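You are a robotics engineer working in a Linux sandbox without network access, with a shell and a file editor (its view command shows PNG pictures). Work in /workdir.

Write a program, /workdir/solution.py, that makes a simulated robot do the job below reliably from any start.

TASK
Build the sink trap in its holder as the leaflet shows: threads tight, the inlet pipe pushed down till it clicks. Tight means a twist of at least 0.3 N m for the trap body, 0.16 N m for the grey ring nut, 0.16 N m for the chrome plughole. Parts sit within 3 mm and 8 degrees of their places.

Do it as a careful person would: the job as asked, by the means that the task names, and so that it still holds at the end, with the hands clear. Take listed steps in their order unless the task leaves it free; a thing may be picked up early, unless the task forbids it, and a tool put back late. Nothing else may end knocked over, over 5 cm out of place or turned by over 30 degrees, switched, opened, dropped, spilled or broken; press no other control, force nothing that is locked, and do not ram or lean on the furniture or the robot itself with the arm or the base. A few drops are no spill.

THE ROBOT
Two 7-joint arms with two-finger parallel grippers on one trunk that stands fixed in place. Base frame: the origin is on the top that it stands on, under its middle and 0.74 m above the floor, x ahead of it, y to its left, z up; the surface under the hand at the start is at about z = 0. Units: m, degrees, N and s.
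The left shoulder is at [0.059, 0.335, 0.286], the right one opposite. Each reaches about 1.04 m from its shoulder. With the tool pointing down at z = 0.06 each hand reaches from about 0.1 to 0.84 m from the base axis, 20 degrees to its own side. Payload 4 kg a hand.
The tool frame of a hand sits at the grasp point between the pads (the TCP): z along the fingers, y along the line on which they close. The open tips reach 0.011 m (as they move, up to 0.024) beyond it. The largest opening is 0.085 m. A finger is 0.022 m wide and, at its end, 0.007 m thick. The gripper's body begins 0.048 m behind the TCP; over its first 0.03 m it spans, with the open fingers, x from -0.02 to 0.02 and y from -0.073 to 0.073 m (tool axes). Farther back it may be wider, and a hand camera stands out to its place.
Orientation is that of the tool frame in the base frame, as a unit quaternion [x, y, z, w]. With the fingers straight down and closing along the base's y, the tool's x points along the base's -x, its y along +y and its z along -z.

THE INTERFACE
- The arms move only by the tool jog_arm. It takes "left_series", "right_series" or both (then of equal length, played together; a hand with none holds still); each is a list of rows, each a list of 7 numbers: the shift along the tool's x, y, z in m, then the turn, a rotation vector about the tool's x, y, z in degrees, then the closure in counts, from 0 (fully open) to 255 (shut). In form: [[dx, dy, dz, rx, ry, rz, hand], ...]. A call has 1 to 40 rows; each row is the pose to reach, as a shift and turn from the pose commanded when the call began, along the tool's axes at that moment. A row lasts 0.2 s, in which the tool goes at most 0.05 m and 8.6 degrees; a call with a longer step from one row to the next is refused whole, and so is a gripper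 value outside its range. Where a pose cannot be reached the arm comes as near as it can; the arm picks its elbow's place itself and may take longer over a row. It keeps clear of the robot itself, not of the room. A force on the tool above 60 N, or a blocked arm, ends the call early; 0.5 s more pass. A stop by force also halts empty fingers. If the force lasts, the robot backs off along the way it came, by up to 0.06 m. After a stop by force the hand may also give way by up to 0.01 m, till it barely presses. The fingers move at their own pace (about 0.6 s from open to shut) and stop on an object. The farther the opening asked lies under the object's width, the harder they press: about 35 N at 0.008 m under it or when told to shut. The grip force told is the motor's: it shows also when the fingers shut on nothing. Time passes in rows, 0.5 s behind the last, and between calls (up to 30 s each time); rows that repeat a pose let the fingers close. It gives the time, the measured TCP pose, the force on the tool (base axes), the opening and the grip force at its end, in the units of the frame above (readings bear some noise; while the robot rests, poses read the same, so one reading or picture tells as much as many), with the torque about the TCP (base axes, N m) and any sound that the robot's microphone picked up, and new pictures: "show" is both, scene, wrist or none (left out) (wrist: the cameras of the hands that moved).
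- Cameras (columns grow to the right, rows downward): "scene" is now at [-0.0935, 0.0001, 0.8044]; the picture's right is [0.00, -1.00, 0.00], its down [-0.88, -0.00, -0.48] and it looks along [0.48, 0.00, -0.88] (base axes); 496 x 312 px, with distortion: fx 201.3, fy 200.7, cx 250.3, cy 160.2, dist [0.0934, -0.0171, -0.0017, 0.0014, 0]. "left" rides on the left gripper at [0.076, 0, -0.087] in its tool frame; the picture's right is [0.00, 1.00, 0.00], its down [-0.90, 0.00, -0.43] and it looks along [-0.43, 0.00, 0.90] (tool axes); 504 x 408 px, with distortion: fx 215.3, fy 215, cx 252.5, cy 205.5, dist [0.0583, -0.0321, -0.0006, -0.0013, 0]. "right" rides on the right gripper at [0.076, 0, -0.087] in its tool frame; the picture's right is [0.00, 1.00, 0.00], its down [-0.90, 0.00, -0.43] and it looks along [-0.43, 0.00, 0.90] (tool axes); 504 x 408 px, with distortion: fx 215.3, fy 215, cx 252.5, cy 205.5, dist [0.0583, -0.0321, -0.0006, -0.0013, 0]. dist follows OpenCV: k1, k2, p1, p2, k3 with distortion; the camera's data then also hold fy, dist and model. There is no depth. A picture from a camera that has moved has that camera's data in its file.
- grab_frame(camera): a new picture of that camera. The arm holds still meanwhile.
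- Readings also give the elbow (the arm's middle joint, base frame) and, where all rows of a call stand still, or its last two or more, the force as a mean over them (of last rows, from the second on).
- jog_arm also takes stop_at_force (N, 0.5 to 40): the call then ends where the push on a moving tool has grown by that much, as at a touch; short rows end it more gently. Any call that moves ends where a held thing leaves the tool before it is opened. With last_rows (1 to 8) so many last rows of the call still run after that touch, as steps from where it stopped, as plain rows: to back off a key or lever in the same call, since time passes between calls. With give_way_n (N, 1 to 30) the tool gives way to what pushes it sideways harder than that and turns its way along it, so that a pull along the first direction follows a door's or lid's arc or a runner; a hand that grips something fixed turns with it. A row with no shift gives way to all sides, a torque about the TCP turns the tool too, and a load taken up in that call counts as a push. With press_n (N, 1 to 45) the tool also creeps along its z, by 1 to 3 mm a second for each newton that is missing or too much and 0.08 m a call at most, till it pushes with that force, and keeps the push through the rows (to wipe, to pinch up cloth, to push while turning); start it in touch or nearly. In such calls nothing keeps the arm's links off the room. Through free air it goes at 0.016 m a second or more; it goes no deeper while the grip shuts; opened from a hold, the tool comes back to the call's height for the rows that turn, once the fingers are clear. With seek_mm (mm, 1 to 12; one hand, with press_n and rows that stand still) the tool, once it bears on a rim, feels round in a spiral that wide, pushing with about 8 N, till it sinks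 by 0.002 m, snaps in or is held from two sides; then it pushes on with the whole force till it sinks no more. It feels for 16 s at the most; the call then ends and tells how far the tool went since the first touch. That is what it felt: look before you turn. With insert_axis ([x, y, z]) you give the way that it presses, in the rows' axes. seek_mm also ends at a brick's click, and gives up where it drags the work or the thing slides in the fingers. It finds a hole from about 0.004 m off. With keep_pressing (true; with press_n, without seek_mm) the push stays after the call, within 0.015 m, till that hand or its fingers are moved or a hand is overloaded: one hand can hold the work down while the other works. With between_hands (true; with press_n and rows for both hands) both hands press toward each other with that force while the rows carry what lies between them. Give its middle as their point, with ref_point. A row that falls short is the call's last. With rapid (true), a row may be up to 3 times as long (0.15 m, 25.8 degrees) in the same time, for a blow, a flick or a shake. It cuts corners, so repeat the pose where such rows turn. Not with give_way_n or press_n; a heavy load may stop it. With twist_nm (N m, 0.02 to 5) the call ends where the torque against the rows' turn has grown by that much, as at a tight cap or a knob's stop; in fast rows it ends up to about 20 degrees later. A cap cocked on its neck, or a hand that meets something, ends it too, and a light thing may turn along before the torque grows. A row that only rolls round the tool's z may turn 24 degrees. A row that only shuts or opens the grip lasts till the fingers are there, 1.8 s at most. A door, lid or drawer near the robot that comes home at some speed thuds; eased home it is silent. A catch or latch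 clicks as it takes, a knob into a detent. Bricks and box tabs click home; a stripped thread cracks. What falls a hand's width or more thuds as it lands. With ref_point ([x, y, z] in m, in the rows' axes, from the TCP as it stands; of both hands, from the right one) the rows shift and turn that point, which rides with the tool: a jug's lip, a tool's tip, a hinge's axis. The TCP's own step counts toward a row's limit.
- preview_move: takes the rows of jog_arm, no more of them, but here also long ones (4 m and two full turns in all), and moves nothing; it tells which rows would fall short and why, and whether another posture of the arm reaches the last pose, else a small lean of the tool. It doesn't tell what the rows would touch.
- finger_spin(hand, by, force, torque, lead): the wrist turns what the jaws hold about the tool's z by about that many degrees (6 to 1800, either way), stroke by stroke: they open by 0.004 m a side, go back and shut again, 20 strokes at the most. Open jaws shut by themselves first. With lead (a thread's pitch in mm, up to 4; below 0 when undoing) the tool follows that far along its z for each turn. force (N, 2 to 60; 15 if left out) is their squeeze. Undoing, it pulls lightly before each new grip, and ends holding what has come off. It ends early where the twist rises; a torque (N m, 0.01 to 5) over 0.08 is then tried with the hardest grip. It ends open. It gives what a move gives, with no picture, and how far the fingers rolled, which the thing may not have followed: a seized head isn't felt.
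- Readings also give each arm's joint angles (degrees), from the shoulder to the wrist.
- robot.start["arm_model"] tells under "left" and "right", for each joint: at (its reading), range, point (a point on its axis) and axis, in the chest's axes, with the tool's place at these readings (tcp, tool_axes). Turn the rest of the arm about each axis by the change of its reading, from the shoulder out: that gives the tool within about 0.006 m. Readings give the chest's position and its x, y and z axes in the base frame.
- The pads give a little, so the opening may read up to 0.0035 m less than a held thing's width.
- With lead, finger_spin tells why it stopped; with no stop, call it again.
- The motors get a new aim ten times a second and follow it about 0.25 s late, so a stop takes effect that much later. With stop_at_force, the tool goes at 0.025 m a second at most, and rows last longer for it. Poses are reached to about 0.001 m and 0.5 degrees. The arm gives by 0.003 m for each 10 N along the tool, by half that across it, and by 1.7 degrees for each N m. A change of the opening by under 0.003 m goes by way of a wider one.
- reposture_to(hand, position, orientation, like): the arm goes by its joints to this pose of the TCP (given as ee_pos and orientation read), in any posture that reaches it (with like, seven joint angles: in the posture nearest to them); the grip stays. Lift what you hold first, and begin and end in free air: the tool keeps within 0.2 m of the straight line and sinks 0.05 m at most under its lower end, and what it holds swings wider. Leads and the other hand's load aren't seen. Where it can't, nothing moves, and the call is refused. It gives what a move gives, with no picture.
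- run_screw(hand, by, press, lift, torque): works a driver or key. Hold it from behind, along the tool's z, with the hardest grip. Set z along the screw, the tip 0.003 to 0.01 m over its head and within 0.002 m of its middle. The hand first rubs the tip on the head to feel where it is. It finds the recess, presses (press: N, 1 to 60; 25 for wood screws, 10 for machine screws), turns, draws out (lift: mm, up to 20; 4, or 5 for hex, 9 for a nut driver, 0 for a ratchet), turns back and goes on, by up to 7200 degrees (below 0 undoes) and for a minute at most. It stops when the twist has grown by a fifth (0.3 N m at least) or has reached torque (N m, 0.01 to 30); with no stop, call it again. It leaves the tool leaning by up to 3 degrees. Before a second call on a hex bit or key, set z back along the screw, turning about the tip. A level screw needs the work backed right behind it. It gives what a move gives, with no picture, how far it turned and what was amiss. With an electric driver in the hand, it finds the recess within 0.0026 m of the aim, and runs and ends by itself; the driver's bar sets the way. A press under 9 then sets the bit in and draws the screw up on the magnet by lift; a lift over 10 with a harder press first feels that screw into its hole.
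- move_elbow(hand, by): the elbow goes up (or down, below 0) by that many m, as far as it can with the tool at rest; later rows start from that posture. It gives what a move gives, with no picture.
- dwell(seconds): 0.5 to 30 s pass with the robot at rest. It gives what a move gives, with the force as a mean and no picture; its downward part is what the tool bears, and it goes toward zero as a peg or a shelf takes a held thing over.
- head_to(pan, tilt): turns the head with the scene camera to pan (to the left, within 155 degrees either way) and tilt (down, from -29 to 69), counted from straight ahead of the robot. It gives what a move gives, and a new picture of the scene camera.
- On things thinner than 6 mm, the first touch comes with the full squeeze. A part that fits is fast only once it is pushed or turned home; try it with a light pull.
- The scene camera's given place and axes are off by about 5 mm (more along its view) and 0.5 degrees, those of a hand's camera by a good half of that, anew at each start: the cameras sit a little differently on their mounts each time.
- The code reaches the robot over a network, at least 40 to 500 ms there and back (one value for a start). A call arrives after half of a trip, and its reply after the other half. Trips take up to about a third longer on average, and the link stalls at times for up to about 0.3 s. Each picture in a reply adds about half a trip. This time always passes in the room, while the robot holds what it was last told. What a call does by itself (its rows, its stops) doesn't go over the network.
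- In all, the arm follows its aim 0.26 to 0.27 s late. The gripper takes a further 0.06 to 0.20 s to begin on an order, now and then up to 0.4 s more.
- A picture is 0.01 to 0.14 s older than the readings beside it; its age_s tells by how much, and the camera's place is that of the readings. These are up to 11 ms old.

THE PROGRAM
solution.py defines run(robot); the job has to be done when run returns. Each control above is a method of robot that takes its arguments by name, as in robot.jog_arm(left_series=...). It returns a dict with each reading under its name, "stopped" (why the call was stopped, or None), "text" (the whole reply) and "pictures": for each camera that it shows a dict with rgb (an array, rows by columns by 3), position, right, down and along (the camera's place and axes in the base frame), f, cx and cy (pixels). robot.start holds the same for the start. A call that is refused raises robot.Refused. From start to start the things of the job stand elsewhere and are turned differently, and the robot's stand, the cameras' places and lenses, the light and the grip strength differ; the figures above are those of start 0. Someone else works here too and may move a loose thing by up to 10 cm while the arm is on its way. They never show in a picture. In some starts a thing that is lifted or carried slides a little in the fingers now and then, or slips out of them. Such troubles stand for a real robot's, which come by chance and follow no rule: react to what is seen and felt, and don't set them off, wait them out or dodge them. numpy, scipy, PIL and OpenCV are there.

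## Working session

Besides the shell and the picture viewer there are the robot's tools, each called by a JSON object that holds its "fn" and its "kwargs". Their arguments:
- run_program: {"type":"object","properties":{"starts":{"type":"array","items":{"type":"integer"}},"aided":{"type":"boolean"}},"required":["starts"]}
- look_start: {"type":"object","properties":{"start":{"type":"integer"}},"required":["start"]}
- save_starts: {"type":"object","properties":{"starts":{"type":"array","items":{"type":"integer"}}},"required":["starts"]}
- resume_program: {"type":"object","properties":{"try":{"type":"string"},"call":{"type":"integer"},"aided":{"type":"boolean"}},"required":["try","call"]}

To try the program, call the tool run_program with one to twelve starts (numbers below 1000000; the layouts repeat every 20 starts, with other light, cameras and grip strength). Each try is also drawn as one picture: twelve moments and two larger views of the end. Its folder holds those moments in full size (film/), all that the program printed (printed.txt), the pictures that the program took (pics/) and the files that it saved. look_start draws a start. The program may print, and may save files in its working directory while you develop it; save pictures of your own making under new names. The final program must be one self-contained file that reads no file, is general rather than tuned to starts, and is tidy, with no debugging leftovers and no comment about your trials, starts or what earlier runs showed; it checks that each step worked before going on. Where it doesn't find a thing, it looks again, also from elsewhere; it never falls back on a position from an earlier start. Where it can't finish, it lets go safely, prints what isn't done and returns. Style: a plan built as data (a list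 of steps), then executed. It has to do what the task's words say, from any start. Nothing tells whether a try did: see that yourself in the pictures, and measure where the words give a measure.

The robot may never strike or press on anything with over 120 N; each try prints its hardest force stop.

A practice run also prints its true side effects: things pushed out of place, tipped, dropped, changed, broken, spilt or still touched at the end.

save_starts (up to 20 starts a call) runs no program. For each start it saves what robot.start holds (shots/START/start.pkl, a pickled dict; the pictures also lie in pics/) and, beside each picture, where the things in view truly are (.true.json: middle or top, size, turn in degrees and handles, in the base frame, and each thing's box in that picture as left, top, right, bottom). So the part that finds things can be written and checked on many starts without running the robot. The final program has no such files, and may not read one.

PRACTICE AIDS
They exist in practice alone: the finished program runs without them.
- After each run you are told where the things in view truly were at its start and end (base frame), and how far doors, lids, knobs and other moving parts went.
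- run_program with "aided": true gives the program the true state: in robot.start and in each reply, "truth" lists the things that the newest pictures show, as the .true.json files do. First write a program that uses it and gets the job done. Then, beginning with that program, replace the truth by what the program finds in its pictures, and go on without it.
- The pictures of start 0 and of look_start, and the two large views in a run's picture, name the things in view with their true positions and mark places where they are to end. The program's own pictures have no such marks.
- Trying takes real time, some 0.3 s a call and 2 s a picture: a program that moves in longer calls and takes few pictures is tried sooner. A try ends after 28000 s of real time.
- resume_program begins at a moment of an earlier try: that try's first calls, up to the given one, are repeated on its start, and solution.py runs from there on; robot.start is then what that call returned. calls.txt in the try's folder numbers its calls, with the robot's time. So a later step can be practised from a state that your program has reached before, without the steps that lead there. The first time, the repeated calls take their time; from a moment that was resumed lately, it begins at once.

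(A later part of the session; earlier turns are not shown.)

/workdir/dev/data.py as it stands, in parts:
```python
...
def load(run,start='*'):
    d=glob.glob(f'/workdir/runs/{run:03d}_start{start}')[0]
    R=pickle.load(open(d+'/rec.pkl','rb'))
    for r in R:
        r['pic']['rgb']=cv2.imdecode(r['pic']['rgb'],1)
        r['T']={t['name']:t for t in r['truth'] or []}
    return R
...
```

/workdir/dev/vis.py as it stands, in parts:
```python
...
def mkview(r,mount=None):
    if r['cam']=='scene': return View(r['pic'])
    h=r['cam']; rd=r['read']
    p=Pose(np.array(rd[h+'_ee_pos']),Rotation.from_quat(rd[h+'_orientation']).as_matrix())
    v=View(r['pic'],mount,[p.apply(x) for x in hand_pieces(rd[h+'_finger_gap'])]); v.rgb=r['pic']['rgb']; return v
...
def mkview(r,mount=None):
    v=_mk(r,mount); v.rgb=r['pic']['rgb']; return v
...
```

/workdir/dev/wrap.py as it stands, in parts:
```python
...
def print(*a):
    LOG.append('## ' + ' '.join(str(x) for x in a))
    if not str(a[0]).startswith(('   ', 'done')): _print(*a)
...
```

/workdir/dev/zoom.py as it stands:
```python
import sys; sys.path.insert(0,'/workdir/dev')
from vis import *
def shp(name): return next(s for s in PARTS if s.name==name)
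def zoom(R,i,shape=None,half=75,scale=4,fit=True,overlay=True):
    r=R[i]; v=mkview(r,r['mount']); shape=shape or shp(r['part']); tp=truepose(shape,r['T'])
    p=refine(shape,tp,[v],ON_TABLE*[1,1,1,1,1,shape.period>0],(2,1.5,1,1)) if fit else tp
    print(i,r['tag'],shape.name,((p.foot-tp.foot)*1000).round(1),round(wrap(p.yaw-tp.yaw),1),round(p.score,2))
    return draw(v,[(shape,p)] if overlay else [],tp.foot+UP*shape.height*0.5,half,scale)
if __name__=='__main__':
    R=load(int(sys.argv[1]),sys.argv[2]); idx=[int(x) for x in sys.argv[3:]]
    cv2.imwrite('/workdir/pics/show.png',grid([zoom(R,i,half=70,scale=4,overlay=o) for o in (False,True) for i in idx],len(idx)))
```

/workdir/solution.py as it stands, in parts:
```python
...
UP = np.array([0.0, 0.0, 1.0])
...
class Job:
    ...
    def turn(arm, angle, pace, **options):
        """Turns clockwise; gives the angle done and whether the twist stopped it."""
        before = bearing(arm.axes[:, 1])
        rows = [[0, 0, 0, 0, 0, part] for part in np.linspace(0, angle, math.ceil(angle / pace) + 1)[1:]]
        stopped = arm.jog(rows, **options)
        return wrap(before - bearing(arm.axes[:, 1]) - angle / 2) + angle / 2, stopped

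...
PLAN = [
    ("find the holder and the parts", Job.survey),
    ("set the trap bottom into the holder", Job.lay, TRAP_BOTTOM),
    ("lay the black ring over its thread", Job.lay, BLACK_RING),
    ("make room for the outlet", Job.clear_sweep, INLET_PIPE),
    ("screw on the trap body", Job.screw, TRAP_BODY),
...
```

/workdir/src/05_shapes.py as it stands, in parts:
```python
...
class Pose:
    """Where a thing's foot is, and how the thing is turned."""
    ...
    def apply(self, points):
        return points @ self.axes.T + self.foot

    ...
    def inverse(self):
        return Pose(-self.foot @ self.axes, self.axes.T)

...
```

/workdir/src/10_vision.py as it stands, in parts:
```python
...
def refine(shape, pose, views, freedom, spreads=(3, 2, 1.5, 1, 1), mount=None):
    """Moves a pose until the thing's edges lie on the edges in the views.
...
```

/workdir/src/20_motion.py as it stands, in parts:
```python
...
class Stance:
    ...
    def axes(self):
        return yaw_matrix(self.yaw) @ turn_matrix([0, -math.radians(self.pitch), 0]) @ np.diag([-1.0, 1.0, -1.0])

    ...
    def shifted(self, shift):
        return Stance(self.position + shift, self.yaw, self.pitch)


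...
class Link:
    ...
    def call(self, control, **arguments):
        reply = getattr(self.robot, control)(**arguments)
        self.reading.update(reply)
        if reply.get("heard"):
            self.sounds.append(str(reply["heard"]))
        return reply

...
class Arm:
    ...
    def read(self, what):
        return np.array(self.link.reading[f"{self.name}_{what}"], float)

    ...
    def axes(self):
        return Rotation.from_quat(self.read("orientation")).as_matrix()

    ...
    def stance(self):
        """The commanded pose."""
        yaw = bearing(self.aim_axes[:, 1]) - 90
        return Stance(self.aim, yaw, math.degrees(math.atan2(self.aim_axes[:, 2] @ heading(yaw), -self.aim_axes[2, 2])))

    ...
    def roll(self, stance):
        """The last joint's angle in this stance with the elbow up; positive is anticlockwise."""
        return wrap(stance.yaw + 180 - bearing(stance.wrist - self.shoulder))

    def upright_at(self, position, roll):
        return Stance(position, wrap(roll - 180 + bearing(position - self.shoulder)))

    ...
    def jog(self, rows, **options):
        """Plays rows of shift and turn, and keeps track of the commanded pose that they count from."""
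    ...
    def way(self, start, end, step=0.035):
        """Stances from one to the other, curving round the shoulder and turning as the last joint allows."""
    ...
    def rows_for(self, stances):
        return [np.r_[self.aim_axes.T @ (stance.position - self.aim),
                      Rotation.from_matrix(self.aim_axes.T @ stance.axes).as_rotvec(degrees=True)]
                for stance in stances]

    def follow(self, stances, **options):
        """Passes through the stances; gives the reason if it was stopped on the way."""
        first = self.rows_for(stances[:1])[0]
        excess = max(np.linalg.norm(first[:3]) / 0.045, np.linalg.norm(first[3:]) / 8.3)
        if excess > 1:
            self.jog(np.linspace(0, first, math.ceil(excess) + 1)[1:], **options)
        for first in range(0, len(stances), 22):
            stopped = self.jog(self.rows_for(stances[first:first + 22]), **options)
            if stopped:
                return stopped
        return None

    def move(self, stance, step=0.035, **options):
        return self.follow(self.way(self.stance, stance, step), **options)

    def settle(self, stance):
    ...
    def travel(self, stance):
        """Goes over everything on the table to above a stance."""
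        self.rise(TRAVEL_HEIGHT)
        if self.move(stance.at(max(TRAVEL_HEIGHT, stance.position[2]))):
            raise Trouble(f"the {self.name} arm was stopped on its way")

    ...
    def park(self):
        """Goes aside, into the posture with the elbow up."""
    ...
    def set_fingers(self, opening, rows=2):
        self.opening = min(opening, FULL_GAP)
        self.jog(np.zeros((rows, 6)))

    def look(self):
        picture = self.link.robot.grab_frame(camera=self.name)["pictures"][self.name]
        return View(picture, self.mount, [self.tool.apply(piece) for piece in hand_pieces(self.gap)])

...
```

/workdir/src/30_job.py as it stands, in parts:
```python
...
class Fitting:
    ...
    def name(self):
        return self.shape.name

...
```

```bash
cd /workdir; python3 - <<'E'
p='src/20_motion.py'; s=open(p).read()
s=s.replace('''        for first in range(0, len(stances), 22):
            stopped = self.jog(self.rows_for(stances[first:first + 22]), **options)
''','''        for first in range(0, len(stances), 40):
            stopped = self.jog(self.rows_for(stances[first:first + 40]), **options)
''')
s=s.replace('''        return self.follow(self.way(self.stance, stance, step), **options)
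''','''        return self.follow(self.way(self.stance, stance, step) + ([] if options else [stance]), **options)

    def swing(self, stance, lift=0.0):
        """Sets the fingers, then rolls quickly round to a stance close by, lifted meanwhile."""
        angle = self.roll(self.stance) - self.roll(stance)
        rolls = [[0, 0, -lift, 0, 0, part] for part in np.linspace(0, angle, math.ceil(abs(angle) / 22) + 1)]
        return self.jog([np.zeros(6)] + rolls + self.rows_for([stance.shifted(UP * lift)] * 2 + [stance] * 2))
''')
s=s.replace('''self.link.robot.grab_frame(camera=self.name)''','''self.link.call("grab_frame", camera=self.name)''')
open(p,'w').write(s)
E
cat > dev/x1.py <<'E'
def exp(self):
    for arm in self.arms: arm.park()
    arm=self.right
    p=np.array([0.368,-0.03,0.3])
    arm.travel(arm.upright_at(p,-103))
    arm.move(arm.upright_at(p,103))
    arm.move(arm.upright_at(p,-103))
    for k in range(3):
        arm.opening=0.07
        arm.swing(arm.upright_at(p,103),0.012)
        arm.set_fingers(0.05)
        print('   ',self.turn(arm,206,15+4*k,twist_nm=0.2))
    arm.look()
    print(list(self.link.reading))
PLAN[:]=[("x",exp)]
E
cat src/*.py dev/x1.py dev/wrap.py > solution.py
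```

```text
(no output)
```

{"fn": "run_program", "kwargs": {"starts": [20]}}

```text
start 20: the program ran to its end; ended at 77 s after 21 calls; force stops 0; side effects: none; picture: runs/030_start20/film.png
truly, at the start (base frame, m): trap bottom middle [0.401, 0.115, 0.026], turned -4.0 degrees; black sealing ring middle [0.26, 0.038, 0.012], turned -116.0 degrees; red seal middle [0.243, 0.147, 0.006], turned -42.0 degrees; blue stopper middle [0.349, -0.192, 0.014], turned 151.0 degrees; trap body middle [0.488, 0.224, 0.036], turned -7.0 degrees; grey ring nut middle [0.272, -0.132, 0.009], turned -175.0 degrees; inlet pipe middle [0.179, -0.251, 0.036], turned 103.0 degrees; chrome plughole middle [0.268, -0.226, 0.014], turned -169.0 degrees; trap leaflet middle [0.593, -0.127, 0.133], turned -93.0 degrees; cross handle middle [0.368, 0.54, 0.142], turned -90.0 degrees; brass tap head middle [0.368, 0.54, 0.111], turned -90.0 degrees; red scrap tray middle [0.298, 0.36, 0.009], turned -90.0 degrees; tap leaflet middle [0.631, 0.52, 0.133], turned -90.0 degrees; seal rest middle [0.26, 0.038, 0.005], turned -116.0 degrees
truly, at the end (base frame, m): trap bottom middle [0.401, 0.115, 0.026], turned -4.0 degrees; black sealing ring middle [0.26, 0.038, 0.012], turned -116.0 degrees; red seal middle [0.243, 0.147, 0.006], turned -42.0 degrees; blue stopper middle [0.349, -0.192, 0.014], turned 151.0 degrees; trap body middle [0.488, 0.224, 0.036], turned -7.0 degrees; grey ring nut middle [0.272, -0.132, 0.009], turned -175.0 degrees; inlet pipe middle [0.179, -0.251, 0.036], turned 103.0 degrees; chrome plughole middle [0.268, -0.226, 0.014], turned -169.0 degrees; cross handle middle [0.368, 0.54, 0.142], turned -90.0 degrees; brass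 tap head middle [0.368, 0.54, 0.111], turned -90.0 degrees; dark peg middle [0.258, -0.618, 0.065], turned -90.0 degrees; pale dowel middle [0.208, -0.618, 0.049], turned -90.0 degrees; pale dowel middle [0.258, -0.568, 0.049], turned -90.0 degrees; pale dowel middle [0.208, -0.568, 0.049], turned -90.0 degrees; pale dowel middle [0.158, -0.618, 0.049], turned -90.0 degrees; pale dowel middle [0.158, -0.568, 0.049], turned -90.0 degrees
['stopped', 'text', 'time', 'left_ee_pos', 'left_orientation', 'left_contact_force', 'left_torque', 'left_finger_gap', 'left_finger_force', 'left_joint angles', 'left_elbow', 'right_ee_pos', 'right_orientation', 'right_contact_force', 'right_torque', 'right_finger_gap', 'right_finger_force', 'right_joint angles', 'right_elbow', 'chest position', 'chest axes', 'head pan, tilt', 'pictures', 'arm_model', "left joints allow a turn about the tool's z of", "right joints allow a turn about the tool's z of", 'left_mean force', 'right_mean force', 'taken']
```

```bash
cd /workdir; cut -c1-220 runs/030_start20/log.txt
```

```text
1 exp/park/travel/rise/move l t1.0 p[0.4599, 0.2913, 0.3004] y0.1 z[0. 0.] F[-0.9, 0.0, 0.0] T[-0.01, 0.0, 0.0] g0.0851/0.1 J[133, -47, 80, 94, 46, 95, 127] 
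2 exp/park/travel/move l t5.8 p[0.2501, 0.6207, 0.3605] y150.0 z[0.  0.1] F[-0.4, -0.1, -0.1] T[-0.01, 0.0, 0.01] g0.0851/0.1 J[55, -24, 84, 93, 24, 89, 59] 
3 exp/park l t11.6 p[0.2501, 0.6202, 0.36] y150.2 z[0.1 0.2] F[0.0, 1.0, -1.0] T[0.0, -0.02, 0.0] g0.0851/0.1 J[-52, 4, 6, 92, 0, 83, 87] 
4 exp/park/travel/move r t16.7 p[0.2501, -0.6197, 0.358] y-149.9 z[0.2 0.2] F[-0.6, -0.1, -0.2] T[-0.01, 0.0, 0.0] g0.0852/0.1 J[-37, 4, 22, 93, -2, 83, 89] 
5 exp/park/rise/move r t17.7 p[0.2506, -0.6195, 0.3611] y-149.7 z[0.2 0.2] F[0.0, 0.8, 0.2] T[0.0, 0.02, 0.0] g0.0852/0.0 J[-37, 4, 22, 92, -2, 84, 89] 
6 exp/park r t19.6 p[0.2503, -0.6204, 0.3595] y-149.7 z[0.1 0.1] F[-0.2, 0.1, -0.3] T[0.02, 0.01, 0.05] g0.0852/0.1 J[-53, 5, 5, 92, 0, 84, 88] 
7 exp/travel/move r t25.1 p[0.3701, -0.0308, 0.2998] y121.4 z[-0.  -0.3] F[0.5, 0.3, -0.2] T[0.01, -0.02, -0.01] g0.0852/0.1 J[29, 19, -21, 86, 7, 76, -109] 
8 exp/move r t31.5 p[0.368, -0.0297, 0.2985] y-32.6 z[-0.  -0.1] F[0.0, 0.0, -0.1] T[0.05, -0.01, -0.02] g0.0852/0.1 J[2, 33, -70, 86, 31, 83, 74] 
9 exp/move r t37.9 p[0.3683, -0.0299, 0.2996] y121.6 z[ 0. -0.] F[0.3, 0.5, -0.1] T[-0.01, -0.02, 0.02] g0.0852/0.1 J[30, 19, -19, 86, 6, 76, -108] 
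10 exp/swing r t43.2 p[0.3676, -0.0291, 0.2997] y-32.5 z[-0.1  0. ] F[0.1, -0.1, 0.5] T[0.01, 0.03, 0.0] g0.0701/0.0 J[0, 40, -83, 85, 40, 89, 66] 
11 exp/set_fingers r t44.4 p[0.3676, -0.0291, 0.2997] y-32.6 z[-0.1  0. ] F[-0.1, -0.5, -0.7] T[-0.01, 0.02, 0.02] g0.05/0.0 J[0, 40, -83, 85, 40, 89, 66] 
12 exp/turn r t47.9 p[0.3679, -0.0292, 0.2994] y121.2 z[0.1 0.1] F[-0.7, 0.5, 0.0] T[0.01, -0.02, -0.01] g0.05/0.1 J[83, 23, 57, 88, -20, 79, -83] 
##     (206.19133267896387, None)
13 exp/swing r t53.1 p[0.3682, -0.0309, 0.2996] y-32.4 z[0.  0.1] F[-0.2, 1.8, 0.3] T[-0.01, -0.01, 0.01] g0.07/0.1 J[2, 32, -70, 86, 30, 83, 75] 
14 exp/set_fingers r t54.3 p[0.3682, -0.0309, 0.2997] y-32.4 z[0.  0.1] F[0.7, -0.1, 0.2] T[0.03, -0.04, 0.02] g0.05/0.1 J[2, 32, -70, 86, 30, 83, 75] 
15 exp/turn r t57.6 p[0.3677, -0.0295, 0.3006] y121.3 z[-0.1  0.1] F[1.2, 0.6, 0.7] T[-0.01, 0.02, 0.03] g0.05/0.0 J[94, 40, 92, 89, -41, 92, -62] 
##     (206.25513117990334, None)
16 exp/swing r t62.5 p[0.3679, -0.0303, 0.2997] y-32.2 z[ 0.  -0.4] F[0.0, -0.7, 0.4] T[-0.03, -0.01, 0.02] g0.0699/0.1 J[4, 31, -65, 85, 28, 82, 77] 
17 exp/set_fingers r t63.8 p[0.3679, -0.0303, 0.2998] y-32.2 z[ 0.  -0.4] F[0.0, 0.3, -0.2] T[0.03, 0.0, -0.02] g0.0499/0.0 J[4, 31, -65, 85, 28, 82, 77] 
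18 exp/turn r t67.1 p[0.3685, -0.0295, 0.2998] y121.6 z[ 0.3 -0.2] F[-0.2, -0.6, -0.3] T[0.03, 0.02, -0.03] g0.0499/0.1 J[94, 42, 93, 89, -42, 93, -61] 
##     (206.2503619248322, None)
19 exp/look PIC 0
## ['stopped', 'text', 'time', 'left_ee_pos', 'left_orientation', 'left_contact_force', 'left_torque', 'left_finger_gap', 'left_finger_force', 'left_joint angles', 'left_elbow', 'right_ee_pos', 'right_orientation', 'righ
## done: x
20 park/travel/move r t72.8 p[0.2508, -0.6183, 0.3602] y-150.2 z[-0.1  0.3] F[0.2, 0.1, 0.3] T[0.0, -0.03, 0.0] g0.0499/0.1 J[4, 7, 70, 93, -7, 84, 96] 
21 park r t76.7 p[0.2495, -0.6203, 0.3596] y-150.1 z[0.2 0.3] F[1.3, 1.2, 0.5] T[0.0, 0.01, -0.02] g0.0499/0.0 J[-54, 5, 3, 92, 0, 84, 88] 
```

```bash
cd /workdir; grep -E "run_down/(turn|regrip/set_f)" runs/029_start2[02]/log.txt | sed -E 's/.*:([0-9]+) [a-z_]*\/run_down\/([a-z]*)[a-z_\/]* ([lr]) t([0-9.]*) .* y([-0-9.]*) z.*(J\[.*\]).*/\1 \2 \3 \4 y\5 \6/' | head -70 | paste - - ; python3 - <<'E'
import pickle
d=pickle.load(open('/workdir/shots/0/start.pkl','rb'))
print(d['arm_model']['right']['range']); print(d['text'][:1500])
E
```

```text
145 regrip l 224.9 y-139.9 J[67, 34, 27, 97, -19, 53, -72]	146 turn l 230.2 y40.5 J[34, 36, -24, 95, 17, 53, 76]
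150 regrip l 239.5 y-139.5 J[65, 34, 25, 97, -17, 52, -74]	151 turn l 244.8 y40.6 J[33, 36, -26, 95, 18, 53, 74]
155 regrip l 254.6 y-139.5 J[64, 34, 23, 97, -16, 52, -76]	156 turn l 259.8 y40.7 J[32, 37, -27, 95, 20, 53, 73]
160 regrip l 269.1 y-139.5 J[62, 34, 20, 97, -14, 52, -78]	161 turn l 274.4 y40.5 J[30, 37, -30, 95, 22, 54, 71]
165 regrip l 284.2 y-139.5 J[61, 34, 18, 97, -12, 51, -79]	166 turn l 289.4 y40.6 J[29, 38, -32, 95, 24, 54, 70]
170 regrip l 298.6 y-139.7 J[60, 34, 16, 97, -11, 51, -80]	171 turn l 302.4 y99.5 J[38, 35, -18, 96, 12, 51, 21]
250 regrip l 430.3 y-139.9 J[54, 32, 6, 96, -4, 52, -86]	251 turn l 435.6 y40.1 J[24, 39, -41, 94, 29, 58, 65]
255 regrip l 444.9 y-139.8 J[54, 32, 7, 96, -5, 53, -85]	256 turn l 450.2 y40.1 J[24, 39, -40, 95, 29, 57, 66]
260 regrip l 459.3 y-139.6 J[54, 32, 8, 96, -5, 52, -85]	261 turn l 464.6 y40.2 J[25, 39, -40, 94, 28, 58, 66]
265 regrip l 474.1 y-139.6 J[55, 32, 8, 96, -6, 52, -85]	266 turn l 479.4 y40.3 J[25, 39, -39, 94, 28, 57, 66]
270 regrip l 488.4 y-139.8 J[55, 32, 9, 96, -6, 52, -84]	271 turn l 493.7 y40.4 J[25, 39, -39, 94, 28, 57, 66]
275 regrip l 503.1 y-139.8 J[55, 32, 9, 96, -6, 52, -84]	276 turn l 506.8 y100.7 J[34, 35, -23, 95, 16, 53, 16]
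367 turn l 643.6 y40.2 J[26, 34, -36, 91, 22, 62, 72]	371 regrip l 653.6 y-139.9 J[55, 29, 9, 92, -5, 59, -85]
372 turn l 658.9 y40.0 J[26, 34, -37, 91, 22, 62, 71]	376 regrip l 668.2 y-139.9 J[55, 29, 9, 92, -5, 59, -85]
377 turn l 673.5 y40.2 J[26, 35, -37, 91, 23, 63, 71]	381 regrip l 682.8 y-139.8 J[55, 29, 8, 92, -5, 59, -85]
382 turn l 688.1 y40.5 J[26, 35, -38, 91, 23, 62, 70]	386 regrip l 697.7 y-139.8 J[55, 29, 8, 92, -4, 59, -86]
387 turn l 703.0 y40.2 J[26, 35, -38, 91, 24, 62, 70]	391 regrip l 712.7 y-139.7 J[54, 29, 8, 92, -4, 59, -86]
392 turn l 718.0 y40.5 J[26, 35, -38, 91, 24, 62, 70]	396 regrip l 726.7 y-139.8 J[54, 29, 8, 92, -5, 59, -85]
397 turn l 727.9 y-160.3 J[51, 29, 2, 92, -1, 59, -68]	170 turn l 326.9 y42.8 J[29, 37, -32, 96, 24, 54, 67]
174 regrip l 337.5 y-137.7 J[59, 34, 15, 96, -11, 52, -82]	175 turn l 343.1 y42.5 J[28, 38, -34, 96, 25, 54, 67]
179 regrip l 353.6 y-137.4 J[59, 33, 14, 96, -10, 51, -83]	180 turn l 359.2 y42.8 J[28, 38, -34, 96, 26, 54, 66]
184 regrip l 369.6 y-137.7 J[58, 33, 14, 97, -10, 51, -83]	185 turn l 375.2 y42.6 J[27, 38, -35, 95, 26, 55, 66]
189 regrip l 386.0 y-137.7 J[58, 34, 13, 97, -9, 51, -83]	190 turn l 391.6 y42.7 J[27, 39, -35, 96, 27, 54, 65]
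194 regrip l 401.9 y-137.7 J[58, 34, 13, 96, -9, 51, -84]	195 turn l 406.0 y101.1 J[36, 35, -20, 96, 15, 51, 16]
274 turn l 555.0 y39.9 J[24, 39, -41, 94, 29, 58, 66]	278 regrip l 565.5 y-139.9 J[54, 32, 7, 96, -5, 52, -85]
279 turn l 571.0 y40.1 J[24, 39, -40, 94, 29, 58, 66]	283 regrip l 581.3 y-140.0 J[54, 32, 8, 95, -5, 53, -85]
284 turn l 586.9 y40.1 J[25, 39, -40, 94, 28, 58, 66]	288 regrip l 597.1 y-139.9 J[55, 32, 8, 96, -6, 52, -84]
289 turn l 602.7 y40.5 J[25, 39, -39, 94, 28, 57, 66]	293 regrip l 612.6 y-139.8 J[55, 32, 9, 96, -6, 52, -84]
294 turn l 618.2 y40.4 J[25, 38, -39, 95, 28, 56, 66]	298 regrip l 628.8 y-139.5 J[55, 32, 9, 96, -6, 52, -84]
299 turn l 634.3 y40.6 J[25, 39, -39, 95, 28, 56, 66]	303 regrip l 645.6 y-139.8 J[55, 33, 9, 96, -7, 52, -84]
304 turn l 647.0 y-160.0 J[52, 33, 4, 95, -3, 52, -67]	387 regrip l 805.3 y-139.8 J[52, 29, 4, 92, -2, 59, -88]
388 turn l 810.9 y40.4 J[24, 35, -41, 91, 25, 64, 68]	392 regrip l 820.7 y-139.8 J[52, 29, 5, 92, -2, 60, -87]
393 turn l 826.3 y40.4 J[24, 35, -40, 91, 25, 63, 68]	397 regrip l 836.8 y-139.9 J[53, 29, 5, 92, -3, 59, -87]
398 turn l 842.3 y40.5 J[24, 35, -40, 91, 25, 63, 69]	402 regrip l 852.7 y-140.0 J[53, 29, 6, 92, -3, 59, -86]
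403 turn l 858.2 y40.1 J[24, 35, -40, 91, 25, 63, 69]	407 regrip l 868.7 y-139.9 J[53, 29, 6, 92, -3, 59, -86]
[[-175.0, 175.0], [-126.0, 126.0], [-175.0, 175.0], [2.0, 145.0], [-175.0, 175.0], [-117.0, 117.0], [-175.0, 175.0]]
time: 0.0
left_ee_pos: [0.4114, 0.2057, 0.2991]
left_orientation: [0.0, 1.0, 0.0, 0.0]
left_contact_force: [0.2, 0.6, 0.6]
left_torque: [-0.02, 0.01, -0.04]
left_finger_gap: 0.085
left_finger_force: 0.1
left_joint angles: [-5.5, 12.0, -30.4, 96.3, 6.3, 73.4, 153.8]
left_elbow: [0.1441, 0.346, 0.698]
right_ee_pos: [0.5098, -0.1886, 0.2442]
right_orientation: [0.0, 1.0, 0.0, 0.001]
right_contact_force: [-0.6, -0.7, 0.9]
right_torque: [-0.01, -0.03, 0.03]
right_finger_gap: 0.0854
right_finger_force: 0.2
right_joint angles: [-11.5, 32.7, -47.4, 85.0, 24.6, 73.1, 141.4]
right_elbow: [0.276, -0.3823, 0.6431]
chest position: [0.0001, -0.0, 0.2858]
chest axes: [[1.0, 0.0004, 0.0], [-0.0004, 1.0, 0.0], [0.0, 0.0, 1.0]]
head pan, tilt: [0.1, 61.6]
```

```bash
cd /workdir; cat > dev/t3.py <<'E'
import sys,time; sys.path.insert(0,'/workdir/dev')
from zoom import *
IN=np.array([0.002, 0.0003, 0.002, 0.003, 0.04, 0.05])
def hv(r):
    v=mkview(r,r['mount']); h=r['cam']; rd=r['read']
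    tool=Pose(np.array(rd[h+'_ee_pos']),Rotation.from_quat(rd[h+'_orientation']).as_matrix())
    v.origin, v.axes = tool.inverse().apply(v.origin), v.axes @ tool.axes
    return v,tool
def d(p,q,sh):
    return f"{((p.apply(UP*sh.pivot)-q.apply(UP*sh.pivot))*1000).round(1)} {Rotation.from_matrix(p.axes@q.axes.T).as_rotvec(degrees=True)[1:].round(1)} {p.score:.2f}"
for run,s in ((29,20),(29,22),(28,20),(27,20)):
    try: R=load(run,s)
    except Exception as e: continue
    for i,r in enumerate(R):
        if 'look_at_fingers' in r['tag']:
            sh=shp(r['part']); g=Pose(*r['grip'])
            v0,t0=hv(R[i-1]); v1,t1=hv(r)
            a=refine(sh,g,[v0],IN,(2,2,1.5,1,1)); b=refine(sh,a,[v1],IN,(2,2,1.5,1,1))
            print(s,sh.name[-8:],'base',d(a,g,sh),' | rel',d(b,a,sh))
E
time python3 dev/t3.py
```

```text
20 p bottom base [ 0.4 -0.1 -0.4] [ 0.1 -0.3] 0.88  | rel [ 0.  -0.  -0.1] [ 0.1 -0. ] 0.93
20 ing ring base [ 0.2  0.  -0.3] [0. 0.] 0.95  | rel [-0.1  0.2  0.4] [-0.   0.1] 0.97
20 rap body base [-0.4  0.   0.4] [ 0.5 -0.2] 0.62  | rel [-0.7  0.1 -0.2] [-0.1  1.1] 0.78
20 red seal base [ 0.2  0.  -0.3] [ 0.1 -0. ] 0.92  | rel [ 0.5  0.1 -0.8] [-0.3 -0.1] 0.98
20 ring nut base [-0.1  0.   0.2] [-0.8  0.4] 0.82  | rel [ 0.4 -0.3 -0.1] [0.9 0.2] 0.94
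20 let pipe base [ 0. -0. -0.] [-0.6 -0.5] 0.91  | rel [ 0.5 -0.2  0.1] [ 0.2 -0.5] 0.87
20 plughole base [ 0.3  0.  -0.5] [-0.3 -0. ] 0.90  | rel [-0.3 -0.3  0.7] [-0.4 -0.3] 0.82
20  stopper base [0.1 0.  0. ] [-0.1 -0.2] 0.83  | rel [-0.6 -0.   0.4] [ 0.1 -0.3] 0.94
22 p bottom base [ 0.4  0.  -0.6] [-0.2  0.8] 0.83  | rel [ 0.  -0.1  0.3] [-0.  -0.5] 0.92
22 ing ring base [-0.2 -0.   0.2] [-0.5 -0.3] 0.82  | rel [ 0.5  0.1 -0.9] [ 0.4 -0.2] 0.99
22 rap body base [ 0.1  0.  -0. ] [0.3 0.2] 0.71  | rel [-0.3 -0.7 -0.3] [-0.  -0.6] 0.79
22 red seal base [ 0.7 -0.  -1.2] [-0.3  0.3] 0.93  | rel [ 0.8 -0.1 -0.2] [0.1 0. ] 0.98
22 ring nut base [-0.1  0.   0.1] [-0.2  0.4] 0.86  | rel [ 0.1 -0.1  0. ] [0.3 0.8] 0.83
22 let pipe base [ 0.4 -0.  -0.4] [-0.7  0.1] 0.78  | rel [-0.  0. -0.] [0.4 0.5] 0.88
22 plughole base [ 0.   0.  -0.2] [-0.9 -0.1] 0.84  | rel [-0.7 -0.2  0. ] [-0.2  0.1] 0.77
20 p bottom base [ 0.4 -0.  -0.4] [ 0.1 -0.5] 0.90  | rel [-0.2 -0.3  0.1] [ 0.1 -0.2] 0.92
20 ing ring base [ 0.1 -0.  -0.2] [-0.   0.7] 0.96  | rel [-0.6 -0.1  0.3] [-0.1  0.2] 0.96
20 rap body base [ 0.1 -0.  -0.1] [0.2 0.1] 0.61  | rel [-0.2 -0.2 -0.4] [-0.1  0.6] 0.79
20 red seal base [-0.3  0.   0.3] [0.1 0.3] 0.89  | rel [ 0.7 -0.3 -0.2] [-0. -0.] 0.94
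20 ring nut base [-0.  0.  0.] [-0.3  0.2] 0.85  | rel [-0.4 -0.3  0.1] [0.5 0. ] 0.94
20 p bottom base [ 0.4 -0.  -0.5] [ 0.1 -0.4] 0.88  | rel [-0.2 -0.  -0.2] [-0. -0.] 0.93
real	0m3.883s
user	0m3.786s
sys	0m0.295s
```

```bash
cd /workdir; python3 - <<'E'
import json,glob
for s in range(20):
    T={}
    for f in glob.glob(f'shots/{s}/pics/*.true.json'):
        d=json.load(open(f)); d=d if isinstance(d,list) else d.get('things',d)
        for t in (d if isinstance(d,list) else d.values()):
            if isinstance(t,dict) and 'name' in t: T[t['name']]=t
    if s==0: print(list(T)); print(T['cross handle'])
    print(s,[(k[:9],[round(x,2) for x in T[k].get('centre',T[k].get('middle'))[:2]]) for k in T if any(w in k for w in ('cross','tray','leaflet','holder','block'))])
E
```

```text
['trap bottom', 'black sealing ring', 'red seal', 'blue stopper', 'trap body', 'grey ring nut', 'inlet pipe', 'chrome plughole', 'trap leaflet', 'red scrap tray', 'seal rest', 'cross handle', 'brass tap head', 'tap leaflet']
{'name': 'cross handle', 'centre': [0.368, 0.54, 0.142], 'size': [0.056, 0.056, 0.019], 'yaw': -90.0, 'tilt': 0, 'foot_top_z': [0.132, 0.151], 'box': [526, 135, 531, 144]}
0 [('trap leaf', [0.59, -0.13]), ('red scrap', [0.3, 0.36]), ('cross han', [0.37, 0.54]), ('tap leafl', [0.63, 0.52])]
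1 [('trap leaf', [0.63, -0.05]), ('tap leafl', [0.63, 0.52]), ('cross han', [0.37, 0.54]), ('red scrap', [0.3, 0.36])]
2 [('trap leaf', [0.63, -0.04]), ('cross han', [0.37, 0.54]), ('red scrap', [0.3, 0.36]), ('tap leafl', [0.63, 0.52])]
3 [('trap leaf', [0.63, -0.21]), ('red scrap', [0.3, 0.26]), ('cross han', [0.37, 0.44]), ('tap leafl', [0.63, 0.42])]
4 [('trap leaf', [0.63, -0.05]), ('cross han', [0.37, 0.54]), ('red scrap', [0.3, 0.36]), ('tap leafl', [0.63, 0.52])]
5 [('red scrap', [0.3, 0.26]), ('trap leaf', [0.63, -0.14]), ('cross han', [0.37, 0.44])]
6 [('trap leaf', [0.62, -0.14]), ('cross han', [0.37, 0.54]), ('red scrap', [0.3, 0.36]), ('tap leafl', [0.63, 0.52])]
7 [('cross han', [0.37, 0.54]), ('trap leaf', [0.63, -0.03]), ('red scrap', [0.3, 0.36]), ('tap leafl', [0.63, 0.52])]
8 [('trap leaf', [0.53, 0.02]), ('tap leafl', [0.53, 0.57]), ('cross han', [0.27, 0.59]), ('red scrap', [0.2, 0.41])]
9 [('trap leaf', [0.63, -0.04]), ('red scrap', [0.3, 0.36]), ('cross han', [0.37, 0.54]), ('tap leafl', [0.63, 0.52])]
10 [('trap leaf', [0.61, -0.18]), ('cross han', [0.37, 0.49]), ('red scrap', [0.3, 0.31]), ('tap leafl', [0.63, 0.47])]
11 [('trap leaf', [0.58, 0.02]), ('cross han', [0.32, 0.59]), ('tap leafl', [0.58, 0.57]), ('red scrap', [0.25, 0.41])]
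12 [('trap leaf', [0.6, -0.17]), ('cross han', [0.37, 0.44]), ('red scrap', [0.3, 0.26]), ('tap leafl', [0.63, 0.42])]
13 [('trap leaf', [0.61, -0.1]), ('red scrap', [0.3, 0.26]), ('cross han', [0.37, 0.44]), ('tap leafl', [0.63, 0.42])]
14 [('trap leaf', [0.58, -0.08]), ('tap leafl', [0.58, 0.47]), ('cross han', [0.32, 0.49]), ('red scrap', [0.25, 0.31])]
15 [('tap leafl', [0.63, 0.57]), ('red scrap', [0.3, 0.41]), ('trap leaf', [0.63, 0.02])]
16 [('trap leaf', [0.62, -0.03]), ('red scrap', [0.3, 0.36]), ('cross han', [0.37, 0.54]), ('tap leafl', [0.63, 0.52])]
17 [('trap leaf', [0.63, -0.04]), ('red scrap', [0.3, 0.36]), ('cross han', [0.37, 0.54]), ('tap leafl', [0.63, 0.52])]
18 [('trap leaf', [0.62, -0.06])]
19 [('trap leaf', [0.58, -0.03]), ('red scrap', [0.25, 0.31]), ('cross han', [0.32, 0.49]), ('tap leafl', [0.58, 0.47])]
```

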